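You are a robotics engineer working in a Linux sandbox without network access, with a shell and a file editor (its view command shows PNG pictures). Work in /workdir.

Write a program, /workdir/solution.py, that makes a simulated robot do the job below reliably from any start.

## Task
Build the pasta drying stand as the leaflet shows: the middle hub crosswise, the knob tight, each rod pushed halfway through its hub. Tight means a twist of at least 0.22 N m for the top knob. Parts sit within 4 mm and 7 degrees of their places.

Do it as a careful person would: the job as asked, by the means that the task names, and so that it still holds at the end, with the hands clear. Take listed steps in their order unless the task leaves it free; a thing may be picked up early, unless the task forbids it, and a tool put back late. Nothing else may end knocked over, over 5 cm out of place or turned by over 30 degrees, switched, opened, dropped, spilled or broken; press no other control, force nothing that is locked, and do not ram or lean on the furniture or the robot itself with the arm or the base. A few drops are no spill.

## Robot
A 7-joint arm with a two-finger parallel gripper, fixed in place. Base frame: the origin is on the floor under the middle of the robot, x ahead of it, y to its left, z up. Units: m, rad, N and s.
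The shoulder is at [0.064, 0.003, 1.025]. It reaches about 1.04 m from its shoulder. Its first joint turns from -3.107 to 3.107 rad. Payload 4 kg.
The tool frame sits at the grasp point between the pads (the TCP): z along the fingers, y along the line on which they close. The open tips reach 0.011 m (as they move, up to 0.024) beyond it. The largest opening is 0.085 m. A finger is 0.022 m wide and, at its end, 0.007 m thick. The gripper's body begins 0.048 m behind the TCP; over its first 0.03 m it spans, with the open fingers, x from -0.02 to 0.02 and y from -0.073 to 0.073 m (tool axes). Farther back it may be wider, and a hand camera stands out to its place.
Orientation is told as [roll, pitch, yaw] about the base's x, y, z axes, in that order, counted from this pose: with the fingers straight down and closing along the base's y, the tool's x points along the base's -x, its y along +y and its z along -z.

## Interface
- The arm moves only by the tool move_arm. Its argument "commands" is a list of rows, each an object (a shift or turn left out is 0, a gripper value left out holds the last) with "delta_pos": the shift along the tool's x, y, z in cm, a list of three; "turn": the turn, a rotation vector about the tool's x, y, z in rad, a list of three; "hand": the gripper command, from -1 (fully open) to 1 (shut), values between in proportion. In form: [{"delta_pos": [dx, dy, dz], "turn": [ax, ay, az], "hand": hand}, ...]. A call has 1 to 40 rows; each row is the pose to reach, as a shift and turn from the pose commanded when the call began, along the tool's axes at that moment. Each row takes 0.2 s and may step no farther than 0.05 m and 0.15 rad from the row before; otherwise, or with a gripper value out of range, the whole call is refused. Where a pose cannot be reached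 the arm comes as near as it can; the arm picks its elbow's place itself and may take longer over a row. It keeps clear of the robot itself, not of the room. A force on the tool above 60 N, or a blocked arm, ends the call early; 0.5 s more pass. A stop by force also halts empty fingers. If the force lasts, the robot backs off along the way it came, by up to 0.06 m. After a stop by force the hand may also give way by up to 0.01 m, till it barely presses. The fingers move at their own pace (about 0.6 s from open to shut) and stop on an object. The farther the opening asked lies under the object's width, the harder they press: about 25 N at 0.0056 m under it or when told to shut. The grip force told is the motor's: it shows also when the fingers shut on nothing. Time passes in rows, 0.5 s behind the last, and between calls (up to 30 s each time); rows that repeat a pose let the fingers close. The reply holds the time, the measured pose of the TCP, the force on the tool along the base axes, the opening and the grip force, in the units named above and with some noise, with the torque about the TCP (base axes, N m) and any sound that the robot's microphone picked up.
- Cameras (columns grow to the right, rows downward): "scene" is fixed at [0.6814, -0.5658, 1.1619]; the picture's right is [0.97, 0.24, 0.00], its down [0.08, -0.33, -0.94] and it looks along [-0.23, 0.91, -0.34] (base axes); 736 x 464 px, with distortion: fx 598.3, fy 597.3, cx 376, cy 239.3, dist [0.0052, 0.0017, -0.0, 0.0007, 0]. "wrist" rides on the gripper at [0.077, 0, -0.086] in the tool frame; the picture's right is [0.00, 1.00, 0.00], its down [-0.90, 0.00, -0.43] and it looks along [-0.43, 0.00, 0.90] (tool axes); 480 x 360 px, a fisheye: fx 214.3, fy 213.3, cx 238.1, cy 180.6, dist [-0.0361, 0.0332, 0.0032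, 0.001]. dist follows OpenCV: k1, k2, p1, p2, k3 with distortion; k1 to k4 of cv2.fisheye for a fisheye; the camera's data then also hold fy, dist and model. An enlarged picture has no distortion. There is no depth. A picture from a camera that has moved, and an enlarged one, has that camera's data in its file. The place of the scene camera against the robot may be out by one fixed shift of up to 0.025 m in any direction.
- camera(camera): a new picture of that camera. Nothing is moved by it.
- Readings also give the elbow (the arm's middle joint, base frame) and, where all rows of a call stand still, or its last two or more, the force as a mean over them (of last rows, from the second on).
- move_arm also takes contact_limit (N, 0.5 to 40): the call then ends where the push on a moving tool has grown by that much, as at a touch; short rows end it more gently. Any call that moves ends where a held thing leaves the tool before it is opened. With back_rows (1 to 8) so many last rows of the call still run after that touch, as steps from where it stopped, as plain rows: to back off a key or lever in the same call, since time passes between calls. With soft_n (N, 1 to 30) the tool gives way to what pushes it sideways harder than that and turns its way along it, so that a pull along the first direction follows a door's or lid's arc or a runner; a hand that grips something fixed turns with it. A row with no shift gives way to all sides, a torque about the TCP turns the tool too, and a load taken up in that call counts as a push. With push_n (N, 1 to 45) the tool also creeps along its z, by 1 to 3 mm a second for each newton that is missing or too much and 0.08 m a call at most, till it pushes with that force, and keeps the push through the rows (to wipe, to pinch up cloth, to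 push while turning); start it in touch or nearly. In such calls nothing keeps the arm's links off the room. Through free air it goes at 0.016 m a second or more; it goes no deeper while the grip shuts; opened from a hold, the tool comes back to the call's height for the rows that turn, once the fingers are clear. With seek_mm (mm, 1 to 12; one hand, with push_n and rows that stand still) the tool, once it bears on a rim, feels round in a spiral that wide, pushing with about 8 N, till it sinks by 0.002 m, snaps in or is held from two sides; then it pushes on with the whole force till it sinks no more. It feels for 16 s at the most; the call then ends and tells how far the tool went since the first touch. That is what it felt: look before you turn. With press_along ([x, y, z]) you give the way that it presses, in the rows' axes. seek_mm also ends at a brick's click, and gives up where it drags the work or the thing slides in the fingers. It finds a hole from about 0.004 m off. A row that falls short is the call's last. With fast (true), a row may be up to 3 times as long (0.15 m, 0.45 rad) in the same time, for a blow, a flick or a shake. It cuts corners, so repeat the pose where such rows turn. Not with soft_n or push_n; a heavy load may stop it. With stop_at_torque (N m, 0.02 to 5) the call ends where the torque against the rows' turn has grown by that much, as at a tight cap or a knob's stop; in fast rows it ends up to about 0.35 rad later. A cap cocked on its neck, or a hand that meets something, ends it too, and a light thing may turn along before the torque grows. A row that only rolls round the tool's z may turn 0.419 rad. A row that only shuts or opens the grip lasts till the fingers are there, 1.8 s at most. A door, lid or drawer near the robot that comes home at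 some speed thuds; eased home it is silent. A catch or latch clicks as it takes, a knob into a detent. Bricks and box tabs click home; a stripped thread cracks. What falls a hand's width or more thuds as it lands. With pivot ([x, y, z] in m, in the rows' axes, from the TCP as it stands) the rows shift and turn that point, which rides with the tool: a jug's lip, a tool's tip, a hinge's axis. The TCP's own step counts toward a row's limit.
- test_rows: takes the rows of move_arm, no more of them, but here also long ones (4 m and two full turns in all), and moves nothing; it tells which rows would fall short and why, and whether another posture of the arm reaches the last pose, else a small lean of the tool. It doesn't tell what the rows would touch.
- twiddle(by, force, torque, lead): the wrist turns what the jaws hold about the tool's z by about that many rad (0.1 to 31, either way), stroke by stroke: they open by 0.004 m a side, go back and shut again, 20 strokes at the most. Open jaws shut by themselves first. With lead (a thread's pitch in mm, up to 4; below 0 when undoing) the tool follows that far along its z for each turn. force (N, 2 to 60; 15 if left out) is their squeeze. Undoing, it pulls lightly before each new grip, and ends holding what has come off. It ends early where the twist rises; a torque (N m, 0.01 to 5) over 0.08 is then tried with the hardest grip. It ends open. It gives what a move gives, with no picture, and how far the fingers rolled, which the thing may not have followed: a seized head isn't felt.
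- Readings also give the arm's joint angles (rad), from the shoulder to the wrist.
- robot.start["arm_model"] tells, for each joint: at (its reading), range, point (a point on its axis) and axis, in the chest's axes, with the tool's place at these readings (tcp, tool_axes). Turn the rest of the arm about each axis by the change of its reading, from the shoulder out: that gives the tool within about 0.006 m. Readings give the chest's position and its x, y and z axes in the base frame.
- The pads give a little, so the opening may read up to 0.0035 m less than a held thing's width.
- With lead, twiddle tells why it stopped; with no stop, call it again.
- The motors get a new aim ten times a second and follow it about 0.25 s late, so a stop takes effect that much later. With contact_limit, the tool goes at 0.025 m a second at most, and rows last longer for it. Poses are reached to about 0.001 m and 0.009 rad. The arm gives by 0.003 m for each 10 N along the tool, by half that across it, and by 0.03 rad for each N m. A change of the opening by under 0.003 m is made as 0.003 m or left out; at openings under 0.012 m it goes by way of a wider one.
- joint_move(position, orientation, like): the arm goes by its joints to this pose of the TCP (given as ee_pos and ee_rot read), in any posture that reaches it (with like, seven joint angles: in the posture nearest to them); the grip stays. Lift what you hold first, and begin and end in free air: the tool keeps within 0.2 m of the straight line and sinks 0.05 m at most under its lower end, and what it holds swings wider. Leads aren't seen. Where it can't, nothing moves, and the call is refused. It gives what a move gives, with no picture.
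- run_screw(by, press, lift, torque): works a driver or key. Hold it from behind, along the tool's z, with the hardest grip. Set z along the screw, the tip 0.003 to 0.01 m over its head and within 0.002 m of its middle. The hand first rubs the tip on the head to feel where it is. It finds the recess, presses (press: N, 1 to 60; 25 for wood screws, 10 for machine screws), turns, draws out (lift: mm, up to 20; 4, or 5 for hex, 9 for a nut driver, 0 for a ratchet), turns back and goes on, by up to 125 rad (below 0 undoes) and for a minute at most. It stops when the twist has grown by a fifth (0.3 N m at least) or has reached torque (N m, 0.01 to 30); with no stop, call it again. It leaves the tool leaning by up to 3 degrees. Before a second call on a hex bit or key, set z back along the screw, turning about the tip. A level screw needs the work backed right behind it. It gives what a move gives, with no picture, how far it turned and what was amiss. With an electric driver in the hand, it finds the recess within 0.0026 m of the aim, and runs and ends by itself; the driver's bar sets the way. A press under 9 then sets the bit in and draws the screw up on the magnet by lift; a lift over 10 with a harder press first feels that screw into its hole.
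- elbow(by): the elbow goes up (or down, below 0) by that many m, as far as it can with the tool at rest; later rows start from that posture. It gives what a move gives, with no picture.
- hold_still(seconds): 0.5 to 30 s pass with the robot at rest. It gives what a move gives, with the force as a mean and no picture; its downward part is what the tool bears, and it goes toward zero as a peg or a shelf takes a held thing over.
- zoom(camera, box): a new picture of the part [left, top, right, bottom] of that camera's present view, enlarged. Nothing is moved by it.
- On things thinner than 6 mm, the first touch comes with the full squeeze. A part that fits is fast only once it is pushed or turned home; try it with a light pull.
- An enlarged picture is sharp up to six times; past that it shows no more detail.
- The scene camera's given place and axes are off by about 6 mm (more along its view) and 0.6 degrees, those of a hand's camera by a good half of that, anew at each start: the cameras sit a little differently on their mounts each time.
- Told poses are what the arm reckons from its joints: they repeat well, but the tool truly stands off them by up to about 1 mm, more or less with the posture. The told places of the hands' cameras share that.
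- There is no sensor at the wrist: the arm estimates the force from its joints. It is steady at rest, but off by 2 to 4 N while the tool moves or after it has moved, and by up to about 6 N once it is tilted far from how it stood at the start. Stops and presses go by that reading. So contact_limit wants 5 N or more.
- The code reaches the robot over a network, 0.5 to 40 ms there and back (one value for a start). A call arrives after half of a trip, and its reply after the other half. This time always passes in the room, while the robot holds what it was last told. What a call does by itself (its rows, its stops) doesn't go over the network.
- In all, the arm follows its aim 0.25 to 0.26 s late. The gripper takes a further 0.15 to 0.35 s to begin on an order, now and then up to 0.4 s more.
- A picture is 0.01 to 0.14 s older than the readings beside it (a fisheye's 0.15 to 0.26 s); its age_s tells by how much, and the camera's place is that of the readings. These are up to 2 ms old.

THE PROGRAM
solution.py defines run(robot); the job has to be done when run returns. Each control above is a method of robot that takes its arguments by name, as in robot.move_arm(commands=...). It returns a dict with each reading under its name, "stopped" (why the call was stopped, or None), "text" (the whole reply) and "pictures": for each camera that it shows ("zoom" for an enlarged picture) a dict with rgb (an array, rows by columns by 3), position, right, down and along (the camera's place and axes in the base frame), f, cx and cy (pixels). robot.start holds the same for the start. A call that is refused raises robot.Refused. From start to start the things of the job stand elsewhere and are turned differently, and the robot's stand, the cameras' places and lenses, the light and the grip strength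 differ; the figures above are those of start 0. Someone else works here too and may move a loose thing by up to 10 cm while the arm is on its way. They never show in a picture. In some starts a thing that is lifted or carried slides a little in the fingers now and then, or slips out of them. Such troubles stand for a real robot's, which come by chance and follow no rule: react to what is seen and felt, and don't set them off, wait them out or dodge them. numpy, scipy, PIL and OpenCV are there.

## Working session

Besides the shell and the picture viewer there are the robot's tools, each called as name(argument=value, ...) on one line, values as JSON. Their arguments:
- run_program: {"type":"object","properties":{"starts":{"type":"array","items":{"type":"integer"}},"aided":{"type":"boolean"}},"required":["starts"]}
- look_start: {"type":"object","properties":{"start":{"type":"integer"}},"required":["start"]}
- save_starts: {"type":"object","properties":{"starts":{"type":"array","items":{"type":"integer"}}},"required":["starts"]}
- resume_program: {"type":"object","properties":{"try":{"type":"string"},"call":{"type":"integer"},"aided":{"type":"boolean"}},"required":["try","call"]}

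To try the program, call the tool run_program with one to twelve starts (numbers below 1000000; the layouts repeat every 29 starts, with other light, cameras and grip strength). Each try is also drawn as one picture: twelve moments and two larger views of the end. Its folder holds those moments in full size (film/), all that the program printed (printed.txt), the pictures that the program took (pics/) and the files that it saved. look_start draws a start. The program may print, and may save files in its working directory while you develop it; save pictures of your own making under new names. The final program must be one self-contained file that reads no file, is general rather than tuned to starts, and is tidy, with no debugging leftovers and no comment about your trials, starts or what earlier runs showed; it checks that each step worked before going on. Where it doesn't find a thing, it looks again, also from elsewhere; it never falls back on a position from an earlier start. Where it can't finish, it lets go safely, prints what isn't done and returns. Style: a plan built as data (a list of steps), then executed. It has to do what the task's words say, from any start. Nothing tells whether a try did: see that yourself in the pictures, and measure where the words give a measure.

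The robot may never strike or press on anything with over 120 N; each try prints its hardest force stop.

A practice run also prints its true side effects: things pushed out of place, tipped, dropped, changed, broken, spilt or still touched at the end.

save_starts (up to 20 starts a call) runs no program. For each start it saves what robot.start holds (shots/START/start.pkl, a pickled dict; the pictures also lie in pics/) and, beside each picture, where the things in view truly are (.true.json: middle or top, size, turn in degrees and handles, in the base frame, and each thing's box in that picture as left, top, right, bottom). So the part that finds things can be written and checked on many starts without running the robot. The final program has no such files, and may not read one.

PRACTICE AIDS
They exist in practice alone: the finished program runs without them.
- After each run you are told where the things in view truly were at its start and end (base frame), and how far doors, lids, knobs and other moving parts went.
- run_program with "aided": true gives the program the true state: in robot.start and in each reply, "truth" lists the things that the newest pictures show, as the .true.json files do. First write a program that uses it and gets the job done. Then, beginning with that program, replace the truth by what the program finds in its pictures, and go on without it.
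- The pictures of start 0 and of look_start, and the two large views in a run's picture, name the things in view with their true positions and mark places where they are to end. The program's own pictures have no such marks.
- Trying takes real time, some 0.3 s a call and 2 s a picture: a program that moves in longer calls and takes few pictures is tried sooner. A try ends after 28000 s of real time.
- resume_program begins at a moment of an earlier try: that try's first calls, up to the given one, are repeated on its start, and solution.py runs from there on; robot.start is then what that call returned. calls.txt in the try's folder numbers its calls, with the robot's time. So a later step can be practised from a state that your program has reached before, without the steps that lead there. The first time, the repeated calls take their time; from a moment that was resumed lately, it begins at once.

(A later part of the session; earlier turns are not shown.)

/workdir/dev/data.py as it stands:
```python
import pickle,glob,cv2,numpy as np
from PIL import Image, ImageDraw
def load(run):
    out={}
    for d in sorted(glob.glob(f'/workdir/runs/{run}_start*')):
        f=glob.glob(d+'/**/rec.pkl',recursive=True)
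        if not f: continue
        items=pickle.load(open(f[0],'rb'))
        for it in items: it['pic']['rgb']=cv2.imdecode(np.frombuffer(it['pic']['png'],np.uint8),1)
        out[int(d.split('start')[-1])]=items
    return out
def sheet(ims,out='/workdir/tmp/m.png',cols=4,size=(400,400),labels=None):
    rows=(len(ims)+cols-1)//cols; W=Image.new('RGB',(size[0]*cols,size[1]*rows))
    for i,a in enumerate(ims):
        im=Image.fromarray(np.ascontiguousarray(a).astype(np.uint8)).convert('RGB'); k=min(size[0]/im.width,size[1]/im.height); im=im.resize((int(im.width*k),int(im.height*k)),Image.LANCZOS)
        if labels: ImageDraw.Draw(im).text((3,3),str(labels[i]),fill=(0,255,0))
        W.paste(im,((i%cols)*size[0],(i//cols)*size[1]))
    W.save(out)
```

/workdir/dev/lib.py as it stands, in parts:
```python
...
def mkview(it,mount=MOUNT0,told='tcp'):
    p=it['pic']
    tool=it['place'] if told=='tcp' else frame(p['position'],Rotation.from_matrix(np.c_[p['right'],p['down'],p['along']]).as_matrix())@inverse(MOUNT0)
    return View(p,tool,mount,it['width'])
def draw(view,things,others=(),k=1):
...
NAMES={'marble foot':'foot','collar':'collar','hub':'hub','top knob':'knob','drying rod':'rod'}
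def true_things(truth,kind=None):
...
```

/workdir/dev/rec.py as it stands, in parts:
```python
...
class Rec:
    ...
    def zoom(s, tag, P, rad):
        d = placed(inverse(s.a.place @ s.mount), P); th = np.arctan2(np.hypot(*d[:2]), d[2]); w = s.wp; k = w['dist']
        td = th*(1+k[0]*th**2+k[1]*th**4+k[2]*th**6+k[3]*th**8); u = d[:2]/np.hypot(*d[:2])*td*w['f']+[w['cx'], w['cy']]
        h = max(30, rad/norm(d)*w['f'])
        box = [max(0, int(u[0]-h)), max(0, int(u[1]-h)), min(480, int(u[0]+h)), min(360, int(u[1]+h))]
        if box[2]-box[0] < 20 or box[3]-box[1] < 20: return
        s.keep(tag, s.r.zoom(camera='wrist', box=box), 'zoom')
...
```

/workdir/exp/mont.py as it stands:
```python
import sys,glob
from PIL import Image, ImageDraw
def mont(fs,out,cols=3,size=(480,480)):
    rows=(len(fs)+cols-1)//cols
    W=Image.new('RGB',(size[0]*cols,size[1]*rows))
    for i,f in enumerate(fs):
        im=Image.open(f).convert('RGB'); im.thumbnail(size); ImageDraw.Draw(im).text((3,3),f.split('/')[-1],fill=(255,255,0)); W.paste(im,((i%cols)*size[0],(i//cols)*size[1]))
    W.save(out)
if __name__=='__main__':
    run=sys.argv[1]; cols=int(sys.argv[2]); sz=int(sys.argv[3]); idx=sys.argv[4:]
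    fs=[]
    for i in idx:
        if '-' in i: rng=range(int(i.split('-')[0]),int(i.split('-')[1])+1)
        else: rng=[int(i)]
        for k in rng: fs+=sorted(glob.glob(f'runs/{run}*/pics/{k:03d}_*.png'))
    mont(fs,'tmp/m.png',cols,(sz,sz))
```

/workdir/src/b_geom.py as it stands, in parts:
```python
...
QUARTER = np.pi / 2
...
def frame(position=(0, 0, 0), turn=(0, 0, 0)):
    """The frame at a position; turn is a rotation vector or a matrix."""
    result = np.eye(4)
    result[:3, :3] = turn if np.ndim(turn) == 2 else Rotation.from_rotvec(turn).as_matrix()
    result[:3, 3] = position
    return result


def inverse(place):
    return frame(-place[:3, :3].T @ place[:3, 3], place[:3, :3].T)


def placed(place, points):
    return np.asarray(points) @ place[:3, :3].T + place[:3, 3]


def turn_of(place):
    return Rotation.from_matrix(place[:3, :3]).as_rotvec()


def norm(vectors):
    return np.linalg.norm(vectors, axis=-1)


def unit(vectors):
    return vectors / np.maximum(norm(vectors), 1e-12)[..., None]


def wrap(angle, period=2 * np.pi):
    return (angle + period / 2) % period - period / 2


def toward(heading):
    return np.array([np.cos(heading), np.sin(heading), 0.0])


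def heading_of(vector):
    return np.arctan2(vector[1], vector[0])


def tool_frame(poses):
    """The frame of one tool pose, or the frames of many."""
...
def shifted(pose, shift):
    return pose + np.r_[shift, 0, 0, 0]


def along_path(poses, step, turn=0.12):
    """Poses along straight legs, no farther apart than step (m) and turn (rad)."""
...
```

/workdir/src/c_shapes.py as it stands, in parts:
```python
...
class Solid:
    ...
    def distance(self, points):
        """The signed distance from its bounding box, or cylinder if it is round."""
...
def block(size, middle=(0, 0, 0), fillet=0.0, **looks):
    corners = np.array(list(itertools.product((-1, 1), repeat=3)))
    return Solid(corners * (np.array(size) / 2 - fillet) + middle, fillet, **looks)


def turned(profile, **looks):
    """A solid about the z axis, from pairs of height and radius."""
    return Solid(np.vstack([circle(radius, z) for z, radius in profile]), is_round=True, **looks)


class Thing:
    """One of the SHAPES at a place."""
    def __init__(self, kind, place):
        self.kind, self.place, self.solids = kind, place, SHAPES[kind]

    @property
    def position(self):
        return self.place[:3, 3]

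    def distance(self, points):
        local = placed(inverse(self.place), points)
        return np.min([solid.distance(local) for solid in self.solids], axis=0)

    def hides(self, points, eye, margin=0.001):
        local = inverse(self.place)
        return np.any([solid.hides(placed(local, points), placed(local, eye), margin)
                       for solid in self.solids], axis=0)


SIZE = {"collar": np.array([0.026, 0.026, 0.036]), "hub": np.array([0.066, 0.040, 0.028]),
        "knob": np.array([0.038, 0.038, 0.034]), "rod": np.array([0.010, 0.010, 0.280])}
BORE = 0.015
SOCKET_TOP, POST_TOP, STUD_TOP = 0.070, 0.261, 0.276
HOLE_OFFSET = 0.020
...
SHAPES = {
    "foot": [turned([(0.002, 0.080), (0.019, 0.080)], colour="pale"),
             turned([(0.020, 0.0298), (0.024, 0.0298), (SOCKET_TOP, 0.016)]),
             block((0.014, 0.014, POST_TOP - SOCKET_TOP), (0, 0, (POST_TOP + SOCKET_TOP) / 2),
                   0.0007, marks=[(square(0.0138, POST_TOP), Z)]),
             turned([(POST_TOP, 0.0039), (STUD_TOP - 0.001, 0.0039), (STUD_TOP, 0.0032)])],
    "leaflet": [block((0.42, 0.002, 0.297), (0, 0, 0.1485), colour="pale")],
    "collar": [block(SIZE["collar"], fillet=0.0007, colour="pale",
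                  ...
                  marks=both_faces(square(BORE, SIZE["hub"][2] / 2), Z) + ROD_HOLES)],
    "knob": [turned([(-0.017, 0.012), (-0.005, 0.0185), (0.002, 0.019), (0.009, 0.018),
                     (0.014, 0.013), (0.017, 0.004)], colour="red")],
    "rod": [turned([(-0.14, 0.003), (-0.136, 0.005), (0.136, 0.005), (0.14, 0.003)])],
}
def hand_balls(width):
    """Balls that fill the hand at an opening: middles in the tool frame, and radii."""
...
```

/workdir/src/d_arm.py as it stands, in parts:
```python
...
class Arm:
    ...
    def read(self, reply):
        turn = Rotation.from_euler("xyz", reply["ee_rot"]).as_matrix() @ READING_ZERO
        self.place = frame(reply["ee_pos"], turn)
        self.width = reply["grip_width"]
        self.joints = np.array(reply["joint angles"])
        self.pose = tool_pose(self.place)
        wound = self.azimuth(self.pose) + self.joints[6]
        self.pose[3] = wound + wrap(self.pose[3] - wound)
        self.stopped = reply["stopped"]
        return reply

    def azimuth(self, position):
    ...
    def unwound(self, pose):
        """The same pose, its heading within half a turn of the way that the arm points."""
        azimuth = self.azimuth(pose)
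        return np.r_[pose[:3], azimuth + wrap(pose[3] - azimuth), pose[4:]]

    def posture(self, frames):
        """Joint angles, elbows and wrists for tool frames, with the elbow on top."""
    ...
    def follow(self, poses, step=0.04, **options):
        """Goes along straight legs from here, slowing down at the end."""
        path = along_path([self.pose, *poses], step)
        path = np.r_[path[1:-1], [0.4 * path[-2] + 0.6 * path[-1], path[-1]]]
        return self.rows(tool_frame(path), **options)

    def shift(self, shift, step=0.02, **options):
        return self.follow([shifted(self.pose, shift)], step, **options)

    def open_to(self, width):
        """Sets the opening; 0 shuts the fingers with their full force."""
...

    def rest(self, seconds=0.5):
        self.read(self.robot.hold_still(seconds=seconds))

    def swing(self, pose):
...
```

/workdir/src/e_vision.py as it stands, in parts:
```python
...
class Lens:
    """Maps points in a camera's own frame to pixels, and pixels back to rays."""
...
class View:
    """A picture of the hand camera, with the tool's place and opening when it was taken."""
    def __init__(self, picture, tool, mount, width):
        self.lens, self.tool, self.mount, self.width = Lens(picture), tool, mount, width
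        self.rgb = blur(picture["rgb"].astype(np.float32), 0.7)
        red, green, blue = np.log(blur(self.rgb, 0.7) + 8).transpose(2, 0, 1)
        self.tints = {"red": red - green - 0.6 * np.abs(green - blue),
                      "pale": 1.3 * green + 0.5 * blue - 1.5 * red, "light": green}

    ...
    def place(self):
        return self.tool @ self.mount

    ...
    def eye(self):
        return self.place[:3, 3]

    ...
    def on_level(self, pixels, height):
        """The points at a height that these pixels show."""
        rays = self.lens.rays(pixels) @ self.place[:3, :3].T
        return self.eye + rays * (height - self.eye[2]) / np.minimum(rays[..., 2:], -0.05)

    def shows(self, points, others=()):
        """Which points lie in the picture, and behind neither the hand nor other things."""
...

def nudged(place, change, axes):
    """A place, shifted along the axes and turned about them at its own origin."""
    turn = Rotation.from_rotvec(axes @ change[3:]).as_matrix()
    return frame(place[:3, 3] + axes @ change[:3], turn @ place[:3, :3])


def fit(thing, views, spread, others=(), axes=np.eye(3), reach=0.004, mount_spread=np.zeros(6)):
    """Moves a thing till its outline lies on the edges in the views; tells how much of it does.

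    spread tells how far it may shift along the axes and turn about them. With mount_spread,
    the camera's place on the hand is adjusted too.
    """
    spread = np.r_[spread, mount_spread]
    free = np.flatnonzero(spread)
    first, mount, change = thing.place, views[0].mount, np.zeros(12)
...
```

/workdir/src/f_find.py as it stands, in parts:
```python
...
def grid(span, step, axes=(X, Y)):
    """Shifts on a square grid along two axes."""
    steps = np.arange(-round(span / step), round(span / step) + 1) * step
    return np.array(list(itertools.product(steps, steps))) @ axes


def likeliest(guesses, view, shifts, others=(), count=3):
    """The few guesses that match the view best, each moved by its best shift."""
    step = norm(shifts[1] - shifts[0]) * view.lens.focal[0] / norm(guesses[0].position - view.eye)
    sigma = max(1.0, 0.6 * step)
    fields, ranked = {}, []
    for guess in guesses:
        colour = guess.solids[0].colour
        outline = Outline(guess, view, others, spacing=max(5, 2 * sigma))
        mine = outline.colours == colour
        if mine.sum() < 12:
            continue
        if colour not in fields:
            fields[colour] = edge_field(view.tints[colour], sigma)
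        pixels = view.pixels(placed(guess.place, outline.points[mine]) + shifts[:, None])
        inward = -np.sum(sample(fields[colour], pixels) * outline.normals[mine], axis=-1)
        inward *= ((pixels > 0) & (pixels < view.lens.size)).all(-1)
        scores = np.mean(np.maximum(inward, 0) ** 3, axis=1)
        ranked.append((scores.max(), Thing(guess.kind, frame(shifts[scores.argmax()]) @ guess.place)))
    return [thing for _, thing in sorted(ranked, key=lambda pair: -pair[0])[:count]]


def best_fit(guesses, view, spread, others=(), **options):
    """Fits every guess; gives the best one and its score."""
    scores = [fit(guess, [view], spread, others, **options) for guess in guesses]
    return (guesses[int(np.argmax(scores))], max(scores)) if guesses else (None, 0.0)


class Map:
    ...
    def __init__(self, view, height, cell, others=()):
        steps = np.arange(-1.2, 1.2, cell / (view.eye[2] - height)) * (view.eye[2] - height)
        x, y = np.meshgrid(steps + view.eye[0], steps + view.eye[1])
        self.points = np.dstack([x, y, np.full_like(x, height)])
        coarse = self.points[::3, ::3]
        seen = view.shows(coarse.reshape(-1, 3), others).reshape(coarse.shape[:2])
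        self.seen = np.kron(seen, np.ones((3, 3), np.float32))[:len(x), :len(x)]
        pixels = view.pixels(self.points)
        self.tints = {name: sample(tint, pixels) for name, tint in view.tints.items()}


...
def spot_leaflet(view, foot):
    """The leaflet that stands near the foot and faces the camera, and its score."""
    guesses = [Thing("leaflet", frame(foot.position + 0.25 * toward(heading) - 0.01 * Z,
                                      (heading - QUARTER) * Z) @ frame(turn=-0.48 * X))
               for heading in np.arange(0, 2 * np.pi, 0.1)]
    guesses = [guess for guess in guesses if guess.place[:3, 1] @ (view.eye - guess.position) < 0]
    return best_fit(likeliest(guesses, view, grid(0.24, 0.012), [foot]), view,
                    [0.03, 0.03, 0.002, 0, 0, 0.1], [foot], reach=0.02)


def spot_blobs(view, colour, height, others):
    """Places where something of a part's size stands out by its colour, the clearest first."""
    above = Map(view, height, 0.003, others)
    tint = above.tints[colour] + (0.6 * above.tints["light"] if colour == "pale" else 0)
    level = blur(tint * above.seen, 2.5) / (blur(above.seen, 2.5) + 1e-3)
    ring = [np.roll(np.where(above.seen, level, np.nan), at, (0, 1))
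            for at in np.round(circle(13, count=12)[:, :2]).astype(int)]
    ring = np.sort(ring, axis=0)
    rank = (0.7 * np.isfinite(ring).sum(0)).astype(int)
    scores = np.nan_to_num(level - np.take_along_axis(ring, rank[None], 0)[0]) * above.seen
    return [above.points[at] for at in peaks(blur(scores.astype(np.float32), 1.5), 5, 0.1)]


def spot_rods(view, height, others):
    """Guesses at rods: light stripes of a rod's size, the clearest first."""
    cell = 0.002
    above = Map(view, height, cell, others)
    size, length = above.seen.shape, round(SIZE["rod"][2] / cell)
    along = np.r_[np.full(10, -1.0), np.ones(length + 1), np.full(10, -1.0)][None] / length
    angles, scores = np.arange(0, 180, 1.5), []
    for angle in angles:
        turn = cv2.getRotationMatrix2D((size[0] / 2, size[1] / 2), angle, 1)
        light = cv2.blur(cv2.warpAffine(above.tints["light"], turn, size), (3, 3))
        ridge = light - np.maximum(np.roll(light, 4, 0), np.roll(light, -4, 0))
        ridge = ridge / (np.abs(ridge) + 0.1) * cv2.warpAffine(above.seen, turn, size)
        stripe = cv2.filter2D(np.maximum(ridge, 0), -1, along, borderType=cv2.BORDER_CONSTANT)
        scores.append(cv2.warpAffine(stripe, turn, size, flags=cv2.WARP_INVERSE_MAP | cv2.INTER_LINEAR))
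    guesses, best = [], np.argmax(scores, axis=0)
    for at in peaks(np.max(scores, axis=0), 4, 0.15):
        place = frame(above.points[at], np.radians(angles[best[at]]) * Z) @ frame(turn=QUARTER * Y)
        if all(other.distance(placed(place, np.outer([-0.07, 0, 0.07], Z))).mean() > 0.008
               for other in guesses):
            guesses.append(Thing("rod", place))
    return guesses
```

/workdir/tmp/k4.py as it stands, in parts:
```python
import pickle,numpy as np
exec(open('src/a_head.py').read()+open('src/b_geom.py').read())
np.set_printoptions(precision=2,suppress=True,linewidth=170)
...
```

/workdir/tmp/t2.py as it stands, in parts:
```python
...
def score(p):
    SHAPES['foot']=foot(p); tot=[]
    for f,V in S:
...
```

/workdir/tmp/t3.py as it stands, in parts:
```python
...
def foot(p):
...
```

View /workdir/tmp/m.png

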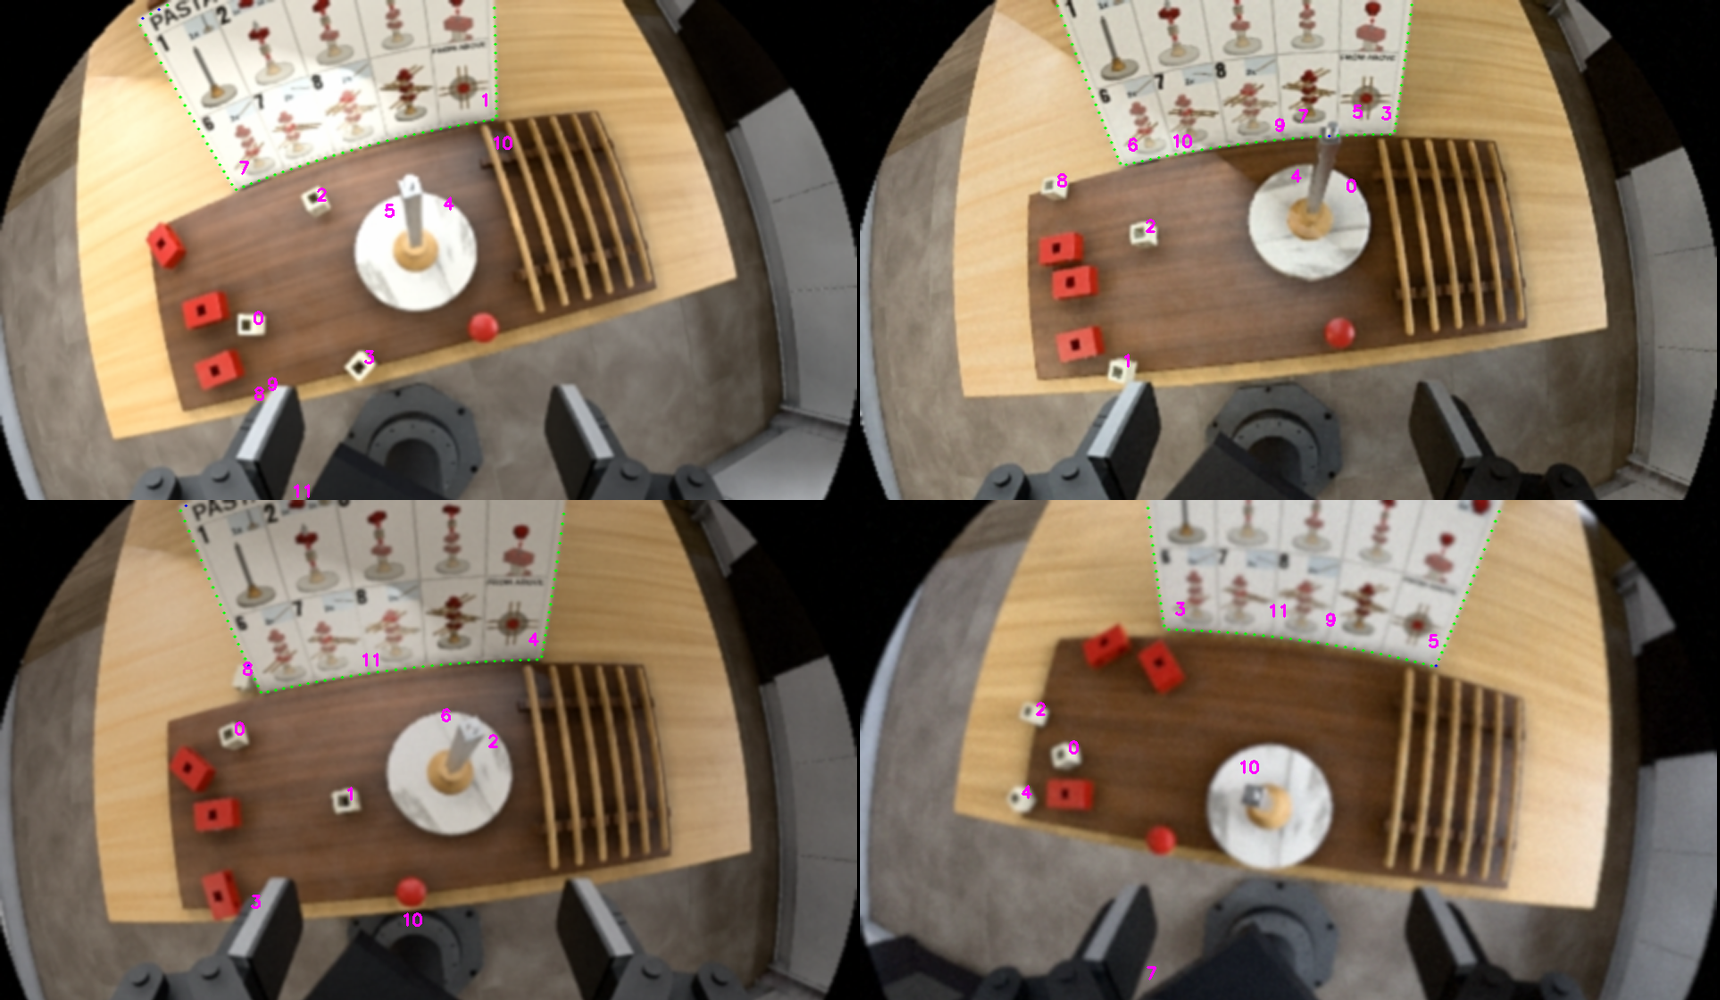

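```bash
cd /workdir && python3 - <<'E'
s=open('src/f_find.py').read()
s=s.replace('''        coarse = self.points[::3, ::3]
        seen = view.shows(coarse.reshape(-1, 3), others).reshape(coarse.shape[:2])
        self.seen = np.kron(seen, np.ones((3, 3), np.float32))[:len(x), :len(x)]
''','''        beyond = view.eye + 1.5 * (self.points[1::3, 1::3] - view.eye)
        seen = view.shows(beyond.reshape(-1, 3), others).reshape(beyond.shape[:2])
        seen = cv2.resize(seen.astype(np.float32), x.shape, interpolation=cv2.INTER_NEAREST)
        self.seen = cv2.erode(seen, np.ones((3, 3), np.uint8))
''')
s=s.replace('- 0.01 * Z,','- 0.0065 * Z,').replace('-0.48 * X','-0.523 * X')
open('src/f_find.py','w').write(s)
E
ls runs/003_start0/pics/*.png; ls runs/007_start2/pics/17*zoom.png; python3 - <<'E'
import sys; sys.path.insert(0,'/workdir/exp')
from mont import mont
import glob
mont(sorted(glob.glob('/workdir/runs/003_start0/pics/*zoom.png'))[:6],'/workdir/tmp/m.png',3,(600,380))
E
```

```text
runs/003_start0/pics/000_scene.png
runs/003_start0/pics/000_wrist.png
runs/003_start0/pics/001_zoom.png
runs/003_start0/pics/002_zoom.png
runs/003_start0/pics/003_zoom.png
runs/003_start0/pics/004_zoom.png
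runs/003_start0/pics/005_zoom.png
runs/003_start0/pics/006_zoom.png
runs/003_start0/pics/007_zoom.png
runs/003_start0/pics/008_zoom.png
runs/003_start0/pics/009_zoom.png
runs/003_start0/pics/010_zoom.png
runs/003_start0/pics/011_zoom.png
runs/003_start0/pics/012_wrist.png
runs/007_start2/pics/170_zoom.png
runs/007_start2/pics/173_zoom.png
runs/007_start2/pics/176_zoom.png
runs/007_start2/pics/179_zoom.png
```

View /workdir/tmp/m.png

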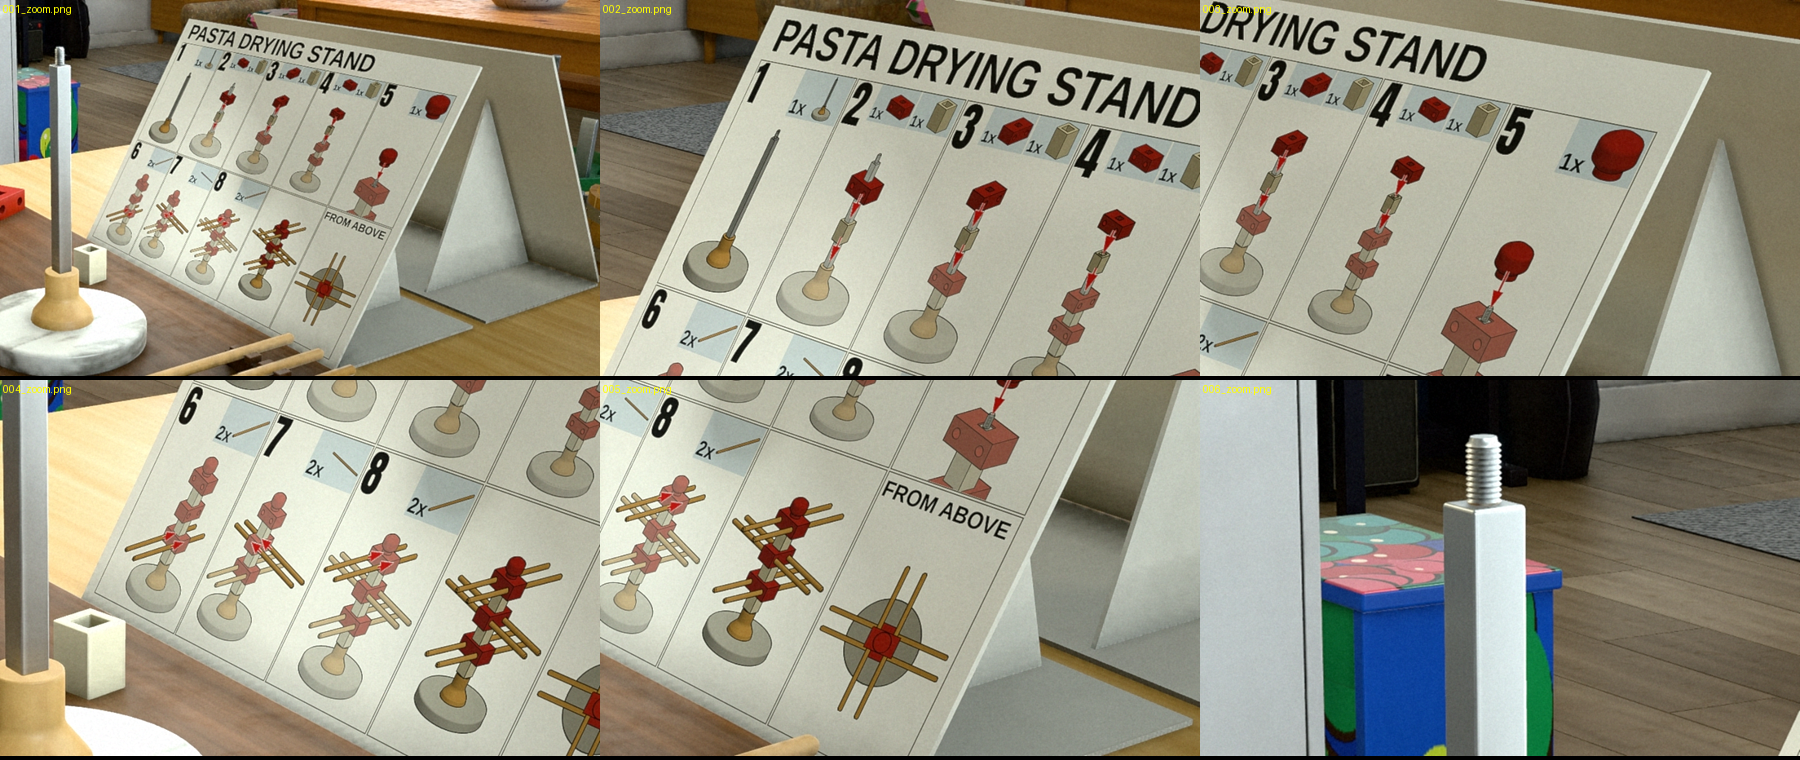

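```bash
cd /workdir && python3 - <<'E'
import sys; sys.path.insert(0,'/workdir/exp')
from mont import mont
import glob
mont(sorted(glob.glob('/workdir/runs/003_start0/pics/*zoom.png'))[6:]+['/workdir/runs/007_start2/pics/179_zoom.png'],'/workdir/tmp/m.png',3,(600,380))
E
```

```text
(no output)
```

View /workdir/tmp/m.png

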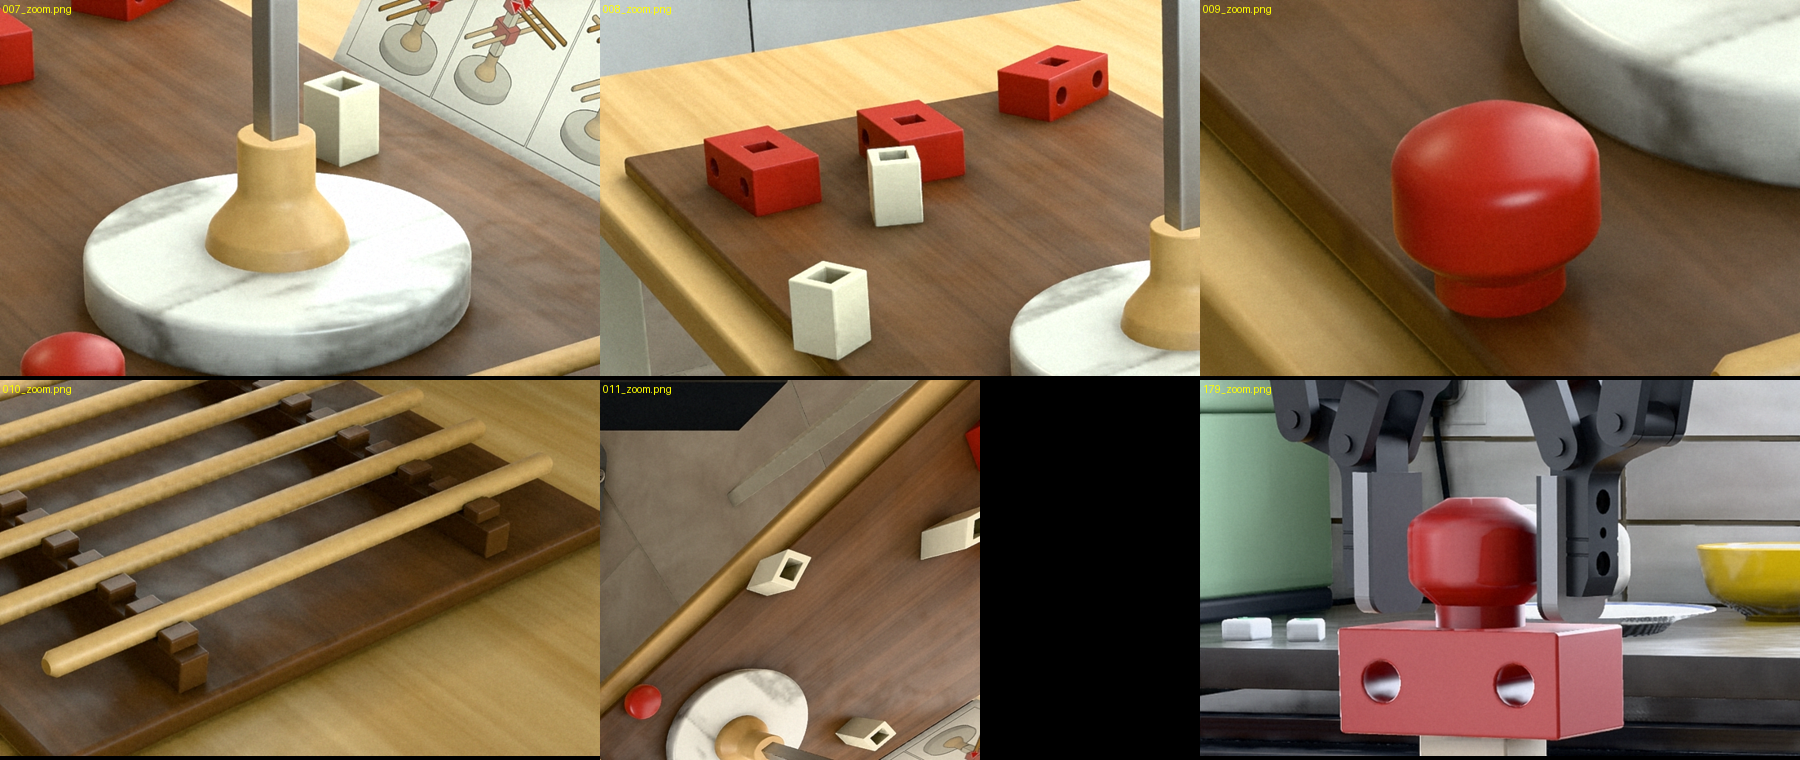

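```bash
cd /workdir && python3 - <<'E'
s=open('src/c_shapes.py').read()
a=s.index('    "knob": [turned'); b=s.index('    "rod": [turned')
s=s[:a]+'''    "knob": [turned([(-0.010, 0.012), (-0.005, 0.019), (0.009, 0.019), (0.012, 0.017),
                     (0.015, 0.011), (0.017, 0.005)], colour="red"),
             turned([(-0.017, 0.012), (-0.010, 0.012)], colour="red")],
'''+s[b:]
open('src/c_shapes.py','w').write(s)
s=open('src/f_find.py').read()
a=s.index('def spot_rods')
s=s[:a]+'''def resting(kind, position, height):
    """Every way in which a part can rest at a position on a top of that height."""
    ways = {"collar": [(0 * X, QUARTER), (QUARTER * X, np.pi)],
            "hub": [(0 * X, np.pi), (QUARTER * X, np.pi), (QUARTER * Y, np.pi)],
            "knob": [(0 * X, 0.1), (np.pi * X, 0.1), (QUARTER * X, 2 * np.pi)]}[kind]
    for tip, period in ways:
        lift = np.abs(frame(turn=tip)[2, :3]) @ SIZE[kind] / 2
        for heading in np.arange(0, period, np.pi / 16):
            yield Thing(kind, frame([*position[:2], height + lift], heading * Z) @ frame(turn=tip))


def identify(view, kinds, position, height, others):
    """The part that rests near a position, and its score."""
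    guesses = [guess for kind in kinds for guess in resting(kind, position, height)]
    guesses = likeliest(guesses, view, grid(0.03, 0.003), others, count=5)
    return best_fit(guesses, view, [0.005, 0.005, 0.01, 0, 0, 0.15], others)


'''+s[a:]
open('src/f_find.py','w').write(s)
E
cat > tmp/t7.py <<'E'
exec(open('/workdir/dev/lib.py').read())
D=load('012'); ims=[]; M=pickle.load(open('tmp/M012.pkl','rb')); rng=np.random.default_rng(0)
for s,its in D.items():
    m,fp,lp=M[s]; f=Thing('foot',fp); L=Thing('leaflet',lp); T=true_things(its[0]['truth']); out=[]
    v=mkview(its[0],m)
    B=[b for b in spot_blobs(v,'pale',fp[2,3]+.022,[f,L]) if norm(b-f.position)<.6]
    print(s,[int(min(norm((b-x.position)[:2]) for x in T if x.kind=='collar')*1000) for b in B][:10])
    truth=its[0]['truth']; t0=time.time()
    for it in its:
        if it['truth']: truth=it['truth']
        if not (it['tag'].startswith('far') or it['tag'].startswith('near ')) or it['tag']=='near wide': continue
        kind=NAMES[it['tag'].split(' ',1)[1]]; v=mkview(it,m); c=v.on_level(np.array([240.,240]),0.77)
        x=min(true_things(truth,kind),key=lambda t:norm(t.position-c))
        th,sc=identify(v,['collar'] if kind=='collar' else ['hub','knob'],x.position+rng.uniform(-.015,.015,3),fp[2,3],[f,L])
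        e=(th.position-x.position)*1000; per={'collar':QUARTER,'hub':np.pi,'knob':1e-9}[kind]
        ok=th.kind==kind and abs(th.place[2,2]-x.place[2,2])<.1
        out.append('%s%s%s %.2f(%.1f,%.1f,%.0f)'%('' if ok else '!!',it['tag'][0],kind[0],sc,norm(e[:2]),e[2],np.degrees(wrap(heading_of(th.place[:3,0])-heading_of(x.place[:3,0]),per))))
        if (not ok or sc<0.8) and len(ims)<12: ims.append(draw(v,[th],[f,L]))
    print('  ',*out,'%.1fs'%(time.time()-t0))
sheet(ims,cols=4,size=(400,400))
E
python3 tmp/t7.py
```

```text
29 [4, 2, 5, 116, 256, 273, 234, 190, 80, 186]
   fc 0.97(0.9,-0.8,0) fh 0.94(0.8,-1.9,-0) fc 0.95(0.7,-1.1,-0) fh 0.94(1.4,-1.6,-0) fc 0.97(0.5,-1.3,-0) fh 0.94(2.5,-3.0,0) fk 0.97(1.3,-5.5,-0) nc 0.96(0.5,-0.3,-0) nh 0.95(0.7,-0.4,0) nk 0.97(1.4,-3.3,-0) 4.2s
30 [2, 5, 145, 12, 214, 295, 230, 335, 224, 421]
   fc 0.67(6.4,8.9,-1) fh 0.96(1.2,-2.0,0) fc 0.88(0.4,0.1,1) fh 0.95(1.4,-1.1,-0) fc 0.89(0.6,-0.7,-0) fh 0.95(1.6,-1.2,-0) fk 0.98(0.3,-2.8,0) 2.9s
32 [2, 5, 282, 7, 314, 824, 349, 292, 404, 345]
   fc 0.96(2.0,-2.7,0) fh 0.94(1.3,-3.0,-0) fc 0.93(0.9,-1.9,0) fh 0.96(1.3,-2.3,-0) fc 0.95(0.5,-2.3,-1) fh 0.93(1.4,-2.1,0) fk 0.99(2.0,-3.8,-0) nc 0.91(0.6,-0.5,-0) nh 0.93(1.0,-0.0,0) nk 0.98(1.5,-1.8,-0) 4.1s
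33 [13, 431, 4, 2, 113, 395, 107, 279, 125, 207]
   fc 0.94(0.2,1.2,-0) fh 0.96(1.2,-1.1,-0) fc 0.96(1.2,-0.7,1) fh 0.95(1.1,-1.3,0) fc 0.89(2.1,-2.3,1) fh 0.94(1.6,-1.7,-0) fk 0.97(1.9,-5.3,-0) nc 0.93(1.2,-0.2,-0) nh 0.94(1.2,-0.5,-0) nk 0.98(0.5,-1.5,-0) 4.4s
35 [4, 7, 4, 126, 337, 292, 212, 661, 107, 211]
   fc 0.92(1.4,-0.1,0) fh 0.96(1.0,-1.3,0) fc 0.99(1.6,0.8,-0) fh 0.95(1.0,-1.2,0) fc 0.92(1.9,-2.2,0) fh 0.95(1.7,-2.6,0) fk 0.97(2.3,-6.2,-0) nc 0.97(0.8,0.9,0) nh 0.94(1.1,0.1,0) 3.9s
36 [10, 4, 5, 328, 262, 156, 371, 374, 79, 340]
   fc 0.88(0.1,-0.3,-0) fh 0.93(0.8,-1.9,-0) fc 0.89(1.1,-1.9,0) fh 0.94(1.3,-1.9,-0) fc 0.90(2.0,-2.3,-1) fh 0.92(1.6,-2.1,-0) fk 0.95(1.0,-5.0,-0) nc 0.94(0.5,-0.1,0) 3.1s
37 [4, 203, 3, 423, 378, 357, 5, 176, 276, 168]
   fc 0.96(0.6,-1.3,0) fh 0.91(0.9,-1.3,-0) fc 0.97(1.0,-0.4,0) fh 0.91(1.7,-2.5,-0) fc 0.51(7.4,10.4,-4) fh 0.95(2.2,-2.7,0) fk 0.97(0.6,-5.8,0) nc 0.99(0.2,-0.8,-0) nh 0.94(0.8,-1.0,0) nk 0.98(0.3,-3.6,-0) 4.2s
42 [6, 4, 1, 368, 92, 336, 283, 274, 266, 249]
   fc 0.90(1.9,-0.3,0) fh 0.96(0.2,-1.9,-0) fc 0.88(1.3,-0.3,-0) fh 0.92(0.7,-1.9,-0) fc 0.90(1.3,-1.2,0) fh 0.93(0.6,-1.9,-0) fk 0.97(0.8,-4.7,0) nc 0.93(0.8,-0.5,-0) nh 0.95(0.6,-0.7,0) nk 0.99(0.3,-1.9,-0) 4.0s
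48 [2, 13, 11, 286, 717, 203, 243, 358, 369, 373]
   fc 0.97(1.2,0.4,-0) fh 0.96(0.2,-1.3,-0) fc 0.94(1.2,1.2,-0) fh 0.95(0.5,-1.3,-0) fc 0.93(0.1,-0.6,0) fh 0.89(1.0,-2.4,-0) fk 0.98(1.0,-4.7,0) nc 0.93(0.0,0.7,0) 2.7s
51 [4, 10, 77, 97, 11, 119, 345, 321, 386, 148]
   fc 0.94(0.7,-1.3,1) fh 0.94(0.9,-1.0,0) fc 0.71(9.1,9.8,0) fh 0.97(1.0,-1.4,0) fc 0.94(1.5,-1.3,1) fh 0.95(1.6,-2.2,1) fk 0.98(0.9,-2.2,0) nc 0.94(0.9,-0.5,-0) nh 0.91(0.8,-1.1,1) 3.2s
55 [0, 6, 13, 230, 281, 132, 157, 280, 324, 212]
   fc 0.99(1.1,0.8,-0) fh 0.96(0.3,-1.8,0) fc 0.90(0.7,-0.5,0) fh 0.98(1.3,-2.2,0) fc 0.89(0.7,-1.9,0) fh 0.91(1.6,-1.5,0) fk 0.98(1.1,-5.4,0) nc 0.96(0.2,-0.2,-0) 3.0s
56 [7, 8, 3, 336, 383, 534, 411, 579, 478, 231]
   fc 0.92(1.1,-1.2,-1) fh 0.95(0.4,-1.6,0) fc 0.92(0.7,-0.4,0) fh 0.97(0.5,-2.1,-0) fc 0.91(0.6,-1.1,-0) fh 0.90(1.3,-4.0,-0) fk 0.96(1.8,-6.7,0) nc 0.90(1.1,-2.1,-1) nk 0.94(1.7,-6.7,-0) 3.6s
```

View /workdir/tmp/m.png

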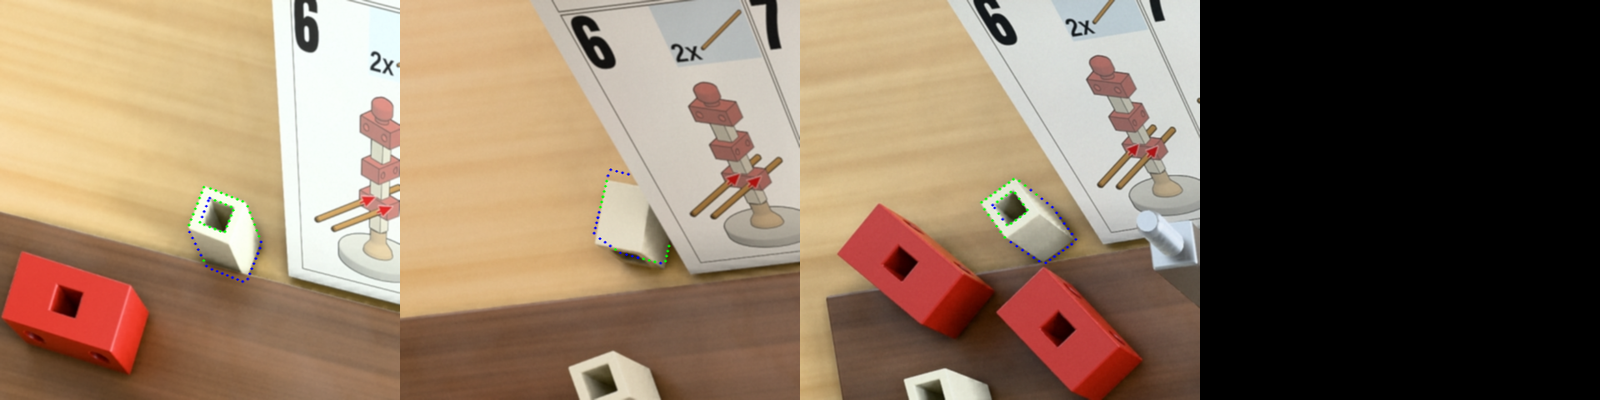

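```bash
cd /workdir && python3 - <<'E'
s=open('src/c_shapes.py').read()
s=s.replace('(-0.005, 0.019), (0.009, 0.019), (0.012, 0.017)','(-0.005, 0.0188), (0.009, 0.0188), (0.012, 0.0168)')
s=s.replace('''    "leaflet": [block''','''    "board": [block(BOARD, (0, 0, -BOARD[2] / 2), colour="dark")],
    "table": [block((3, 3, 0.1), (0, 0, -0.05 - BOARD[2]))],
    "rails": [block((0.022, 0.05, 0.016), (0.009, 0, z)) for z in (-0.085, 0.085)],
    "robot": [turned([(-0.3, 0.075), (0.06, 0.075)])],
    "leaflet": [block''')
s=s.replace('BORE = 0.015\n','BOARD = np.array([0.78, 0.31, 0.012])\nBORE = 0.015\nRACK_HEIGHT = 0.019\n')
s=s.replace('''        self.kind, self.place, self.solids = kind, place, SHAPES[kind]

    @property
    def position(self):
        return self.place[:3, 3]
''','''        self.kind, self.place, self.solids = kind, place, SHAPES[kind]

    @property
    def position(self):
        return self.place[:3, 3]

    @property
    def axis(self):
        return self.place[:3, 2]

    @property
    def corners(self):
        return placed(self.place, np.vstack([solid.points for solid in self.solids]))

    def moved(self, shift=(0, 0, 0), turn=(0, 0, 0)):
        """A copy, shifted and turned about its own origin."""
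        return Thing(self.kind, nudged(self.place, np.r_[shift, turn], np.eye(3)))
''')
s+='''
def part_balls(kind):
    """Balls that fill a part: middles in its own frame, and radii."""
    radius = min(SIZE[kind].min() / 2, 0.007)
    spans = [np.linspace(-half, half, int(np.ceil(half / radius)) + 1) for half in SIZE[kind] / 2 - radius]
    middles = np.array(list(itertools.product(*spans)))
    return middles, np.full(len(middles), radius)

'''
open('src/c_shapes.py','w').write(s)

s=open('src/e_vision.py').read()
a=s.index('def nudged'); b=s.index('def fit(')
nud=s[a:b]; s=s[:a]+s[b:]
s=s.replace('"light": green}','"light": green, "dark": -green}')
open('src/e_vision.py','w').write(s)
s=open('src/b_geom.py').read()
s=s.replace('def turn_of(',nud+'def turn_of(')
open('src/b_geom.py','w').write(s)

s=open('src/f_find.py').read()
s=s.replace('Thing(guess.kind, frame(shifts[scores.argmax()]) @ guess.place)','guess.moved(shifts[scores.argmax()])')
a=s.index('def spot_blobs')
s=s[:a]+'''def spot_board(view, foot, others):
    """The board that the foot stands on, and its score."""
    guesses = [Thing("board", frame(foot.position + along * toward(heading), heading * Z))
               for heading in np.arange(0, np.pi, 0.05) for along in (-0.2, 0, 0.2)]
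    return best_fit(likeliest(guesses, view, grid(0.12, 0.012), others), view,
                    [0.03, 0.03, 0, 0, 0, 0.1], others, reach=0.02)


'''+s[a:]
a=s.index('def identify'); b=s.index('def spot_rods')
s=s[:a]+'''def identify(view, kinds, position, heights, others):
    """The part that rests near a position on one of these heights, and its score."""
    guesses = []
    for height in heights:
        seen_at = view.on_level(view.pixels(position), height + 0.022)
        guesses += likeliest([guess for kind in kinds for guess in resting(kind, seen_at, height)],
                             view, grid(0.03, 0.003), others)
    part, score = best_fit(guesses, view, [0.005, 0.005, 0.002, 0, 0, 0.15], others)
    if 0.3 < score < 0.8:
        leaning = [guess.moved(0.005 * Z, 0.3 * toward(heading))
                   for guess in guesses for heading in np.arange(4) * QUARTER]
        other, better = best_fit(leaning, view, [0.01, 0.01, 0.01, 0.3, 0.3, 0.3], others, reach=0.006)
        if better > max(0.8, score + 0.1):
            return other, better
    return part, score


'''+s[b:]
open('src/f_find.py','w').write(s)

s=open('src/d_arm.py').read()
s=s.replace('''        self.stopped = reply["stopped"]
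        return reply
''','''        self.stopped, self.at_rest = reply["stopped"], False
        return reply
''')
s=s.replace('''    def rest(self, seconds=0.5):
        self.read(self.robot.hold_still(seconds=seconds))
''','''    def rest(self):
        if not self.at_rest:
            self.read(self.robot.hold_still(seconds=0.5))
            self.at_rest = True
''')
s=s.replace('''    def shift(self, shift, step=0.02, **options):
        return self.follow([shifted(self.pose, shift)], step, **options)

''','')
open('src/d_arm.py','w').write(s)
E
cat > src/g_room.py <<'E'

# ---------------------------------------------------------------- camera and room

class Trouble(Exception):
    """Something did not work out; the step can be tried again."""


class Camera:
    """Takes pictures with the hand camera, once the arm is at rest."""

    def __init__(self, robot, arm):
        picture = robot.start["pictures"]["wrist"]
        axes = Rotation.from_matrix(np.c_[picture["right"], picture["down"], picture["along"]])
        self.robot, self.arm, self.lens = robot, arm, Lens(picture)
        self.mount = inverse(arm.place) @ frame(picture["position"], axes.as_matrix())

    def wide(self):
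        self.arm.rest()
        picture = self.robot.camera(camera="wrist")["pictures"]["wrist"]
        return View(picture, self.arm.place, self.mount, self.arm.width)

    def close_up(self, points, margin):
        """An enlarged view of these points and a margin (m) around them."""
        self.arm.rest()
        local = placed(inverse(self.arm.place @ self.mount), np.atleast_2d(points))
        pixels, spare = self.lens.pixels(local), margin * self.lens.focal / norm(local)[:, None]
        low = np.clip((pixels - spare).min(0), 0, self.lens.size)
        high = np.clip((pixels + spare).max(0), 0, self.lens.size)
        half = int(np.clip((high - low).max() / 2, 36, self.lens.size.min() / 2))
        middle = np.clip((low + high) / 2, half, self.lens.size - half).astype(int)
        box = np.r_[middle - half, middle + half].tolist()
        picture = self.robot.zoom(camera="wrist", box=box)["pictures"]["zoom"]
        return View(picture, self.arm.place, self.mount, self.arm.width)

    def pose_for(self, target, distance, heading, lean, above=0.0):
        """The tool pose that shows a target at a distance, an angle above the picture's middle."""
        pose = np.array([0, 0, 0, heading, 0, lean])
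        place = tool_frame(pose) @ self.mount
        sight = np.cos(above) * place[:3, 2] - np.sin(above) * place[:3, 1]
        return self.arm.unwound(shifted(pose, target - distance * sight - place[:3, 3]))


class Room:
    """Where everything is, and how the hand gets about between it."""

    def __init__(self, arm):
        self.arm = arm
        self.foot = self.board = self.leaflet = None
        self.tops = []                      # the board and the table
        self.fixtures = [Thing("robot", frame(arm.shoulder))]
        self.loose, self.stack, self.rods = [], [], {}
        self.held = self.hold = None        # the part in the hand, and its place in the tool frame

    def in_sight(self, *but):
        """Everything that may hide something else."""
        if self.held:
            self.held.place = self.arm.place @ self.hold
        things = [self.foot, self.leaflet, self.held, *self.loose, *self.stack, *self.rods.values()]
        return [thing for thing in things if thing and thing not in but]

    def obstacles(self, *but):
        return self.in_sight(self.held, *but) + self.fixtures

    def clearance(self, poses, width, things, load=None):
        """The gap between things and the arm at each pose; load is a kind and its hold."""
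        frames = tool_frame(np.atleast_2d(poses))
        middles, radii = hand_balls(width)
        if load:
            load_middles, load_radii = part_balls(load[0])
            middles, radii = np.r_[middles, placed(load[1], load_middles)], np.r_[radii, load_radii]
        points = middles @ frames[:, :3, :3].transpose(0, 2, 1) + frames[:, None, :3, 3]
        _, elbow, wrist = self.arm.posture(frames)
        points = np.concatenate([points, np.linspace(wrist, elbow, 6, axis=1)], axis=1)
        radii = np.r_[radii, np.full(6, 0.055)]
        gaps = [(thing.distance(points) - radii).min(1) for thing in things]
        return np.min(gaps, axis=0) if gaps else np.full(len(frames), np.inf)

    def detours(self, start, goal):
        """Lists of poses to pass on the way, the shortest first."""
        top = self.foot.position[2] + STUD_TOP
        ways = [[]]
        for height in np.arange(min(start[2], goal[2]) + 0.02, top + 0.15, 0.035):
            first, last = (np.r_[pose[:2], max(pose[2], height), pose[3:]] for pose in (start, goal))
            ways += [[first], [last], [first, last]]
            for heading, radius in itertools.product(np.arange(10) * np.pi / 5, (0.16, 0.24)):
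                for share in (0, 0.5, 1):
                    turn = start[3:] + share * (goal[3:] - start[3:])
                    aside = np.r_[self.foot.position[:2] + radius * toward(heading)[:2], height, turn]
                    ways += [[aside], [first, aside, last]]
        return sorted(ways, key=lambda way: norm(np.diff([start, *way, goal], axis=0)[:, :3]).sum())

    def route(self, goal):
        """Poses that lead the hand, and what it holds, clear of everything to a goal."""
        start, things = self.arm.pose, self.obstacles() + self.tops
        load = self.held and (self.held.kind, self.hold)
        ends = self.clearance([start, goal], self.arm.width, things, load)
        least_ease = min(0, *self.arm.ease([start, goal])) - 0.02
        for margin, way in itertools.product((0.02, 0.006), self.detours(start, goal)):
            for step, turn in ((0.08, 0.5), (0.012, 0.06)):
                path = along_path([start, *way, goal], step, turn)
                gone = norm(path[:, None, :3] - np.array([start, goal])[:, :3])
                needed = np.minimum(margin, (ends - 0.003 + 0.1 * gone).min(1))
                if (self.arm.ease(path) < least_ease).any() or (
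                        self.clearance(path, self.arm.width, things, load) < needed).any():
                    break
            else:
                return [*way, goal]
        raise Trouble("there is no clear way")

    def grasps(self, part, leans, depths, offsets=(0,)):
        """The free ways to take a part: tuples of cost, pose, width and opening.

        The part's middle, or a point an offset from it along the hand's heading, comes to lie
        a depth beyond the TCP.
        """
        if part.kind in ("knob", "rod") and abs(part.axis[2]) > 0.9:
            sides = [(toward(heading), SIZE[part.kind][0]) for heading in np.arange(6) * np.pi / 6]
        elif part.kind in ("knob", "rod"):
            sides = [(unit(np.cross(part.axis, Z)), SIZE[part.kind][0])]
        else:
            sides = [side for side in zip(part.place[:3, :3].T, SIZE[part.kind]) if abs(side[0][2]) < 0.6]
        found = []
        for (across, width), sign in itertools.product(sides, (1, -1)):
            heading, roll = heading_of(sign * across) + QUARTER, -np.arcsin(sign * across[2])
            ahead = part.axis * np.sign(part.axis @ toward(heading)) if part.kind == "rod" else 0 * X
            for lean, offset in itertools.product(leans, offsets):
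                turn = np.array([0, 0, 0, heading, roll, lean + np.arcsin(ahead[2])])
                fingers = tool_frame(turn)[:3, 2]
                poses = [self.arm.unwound(shifted(turn, part.position + offset * ahead - depth * fingers))
                         for depth in depths]
                floor = self.clearance(poses, width, self.tops)
                for pose, depth, gap in zip(poses, depths, floor):
                    if gap < (0.003 if depth < depths[-1] else 0.0008):
                        continue
                    approach = along_path([shifted(pose, -HOVER * fingers), pose], 0.012)
                    ease = self.arm.ease(approach).min()
                    for spare in (0.018, 0.009) if ease > 0 else ():
                        opening = min(width + spare, 0.085)
                        room = self.clearance(approach, opening, self.obstacles(part)).min()
                        if room > 0.002:
                            cost = (abs(lean - leans[0]) + 40 * (depth - depths[0]) + 10 * width
                                    + 10 * abs(offset - offsets[0]) - 60 * min(room, spare / 2)
                                    - min(ease, 0.4))
                            found.append((cost, pose, width, opening))
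        return sorted(found, key=lambda grasp: grasp[0])

    def free_spots(self, but):
        """Points on the board with much room around them, the roomiest first."""
        half = BOARD[:2] / 2 - 0.05
        spots = placed(self.board.place, grid(half[0], 0.02))
        spots = spots[(np.abs(placed(inverse(self.board.place), spots)[:, :2]) < half).all(1)]
        room = np.min([thing.distance(spots + 0.015 * Z) for thing in self.obstacles(but)], axis=0)
        chosen = []
        for spot in spots[np.argsort(-room)]:
            if all(norm(spot - other) > 0.06 for other in chosen):
                chosen.append(spot)
        return chosen[:5]

E
```

```text
(no output)
```

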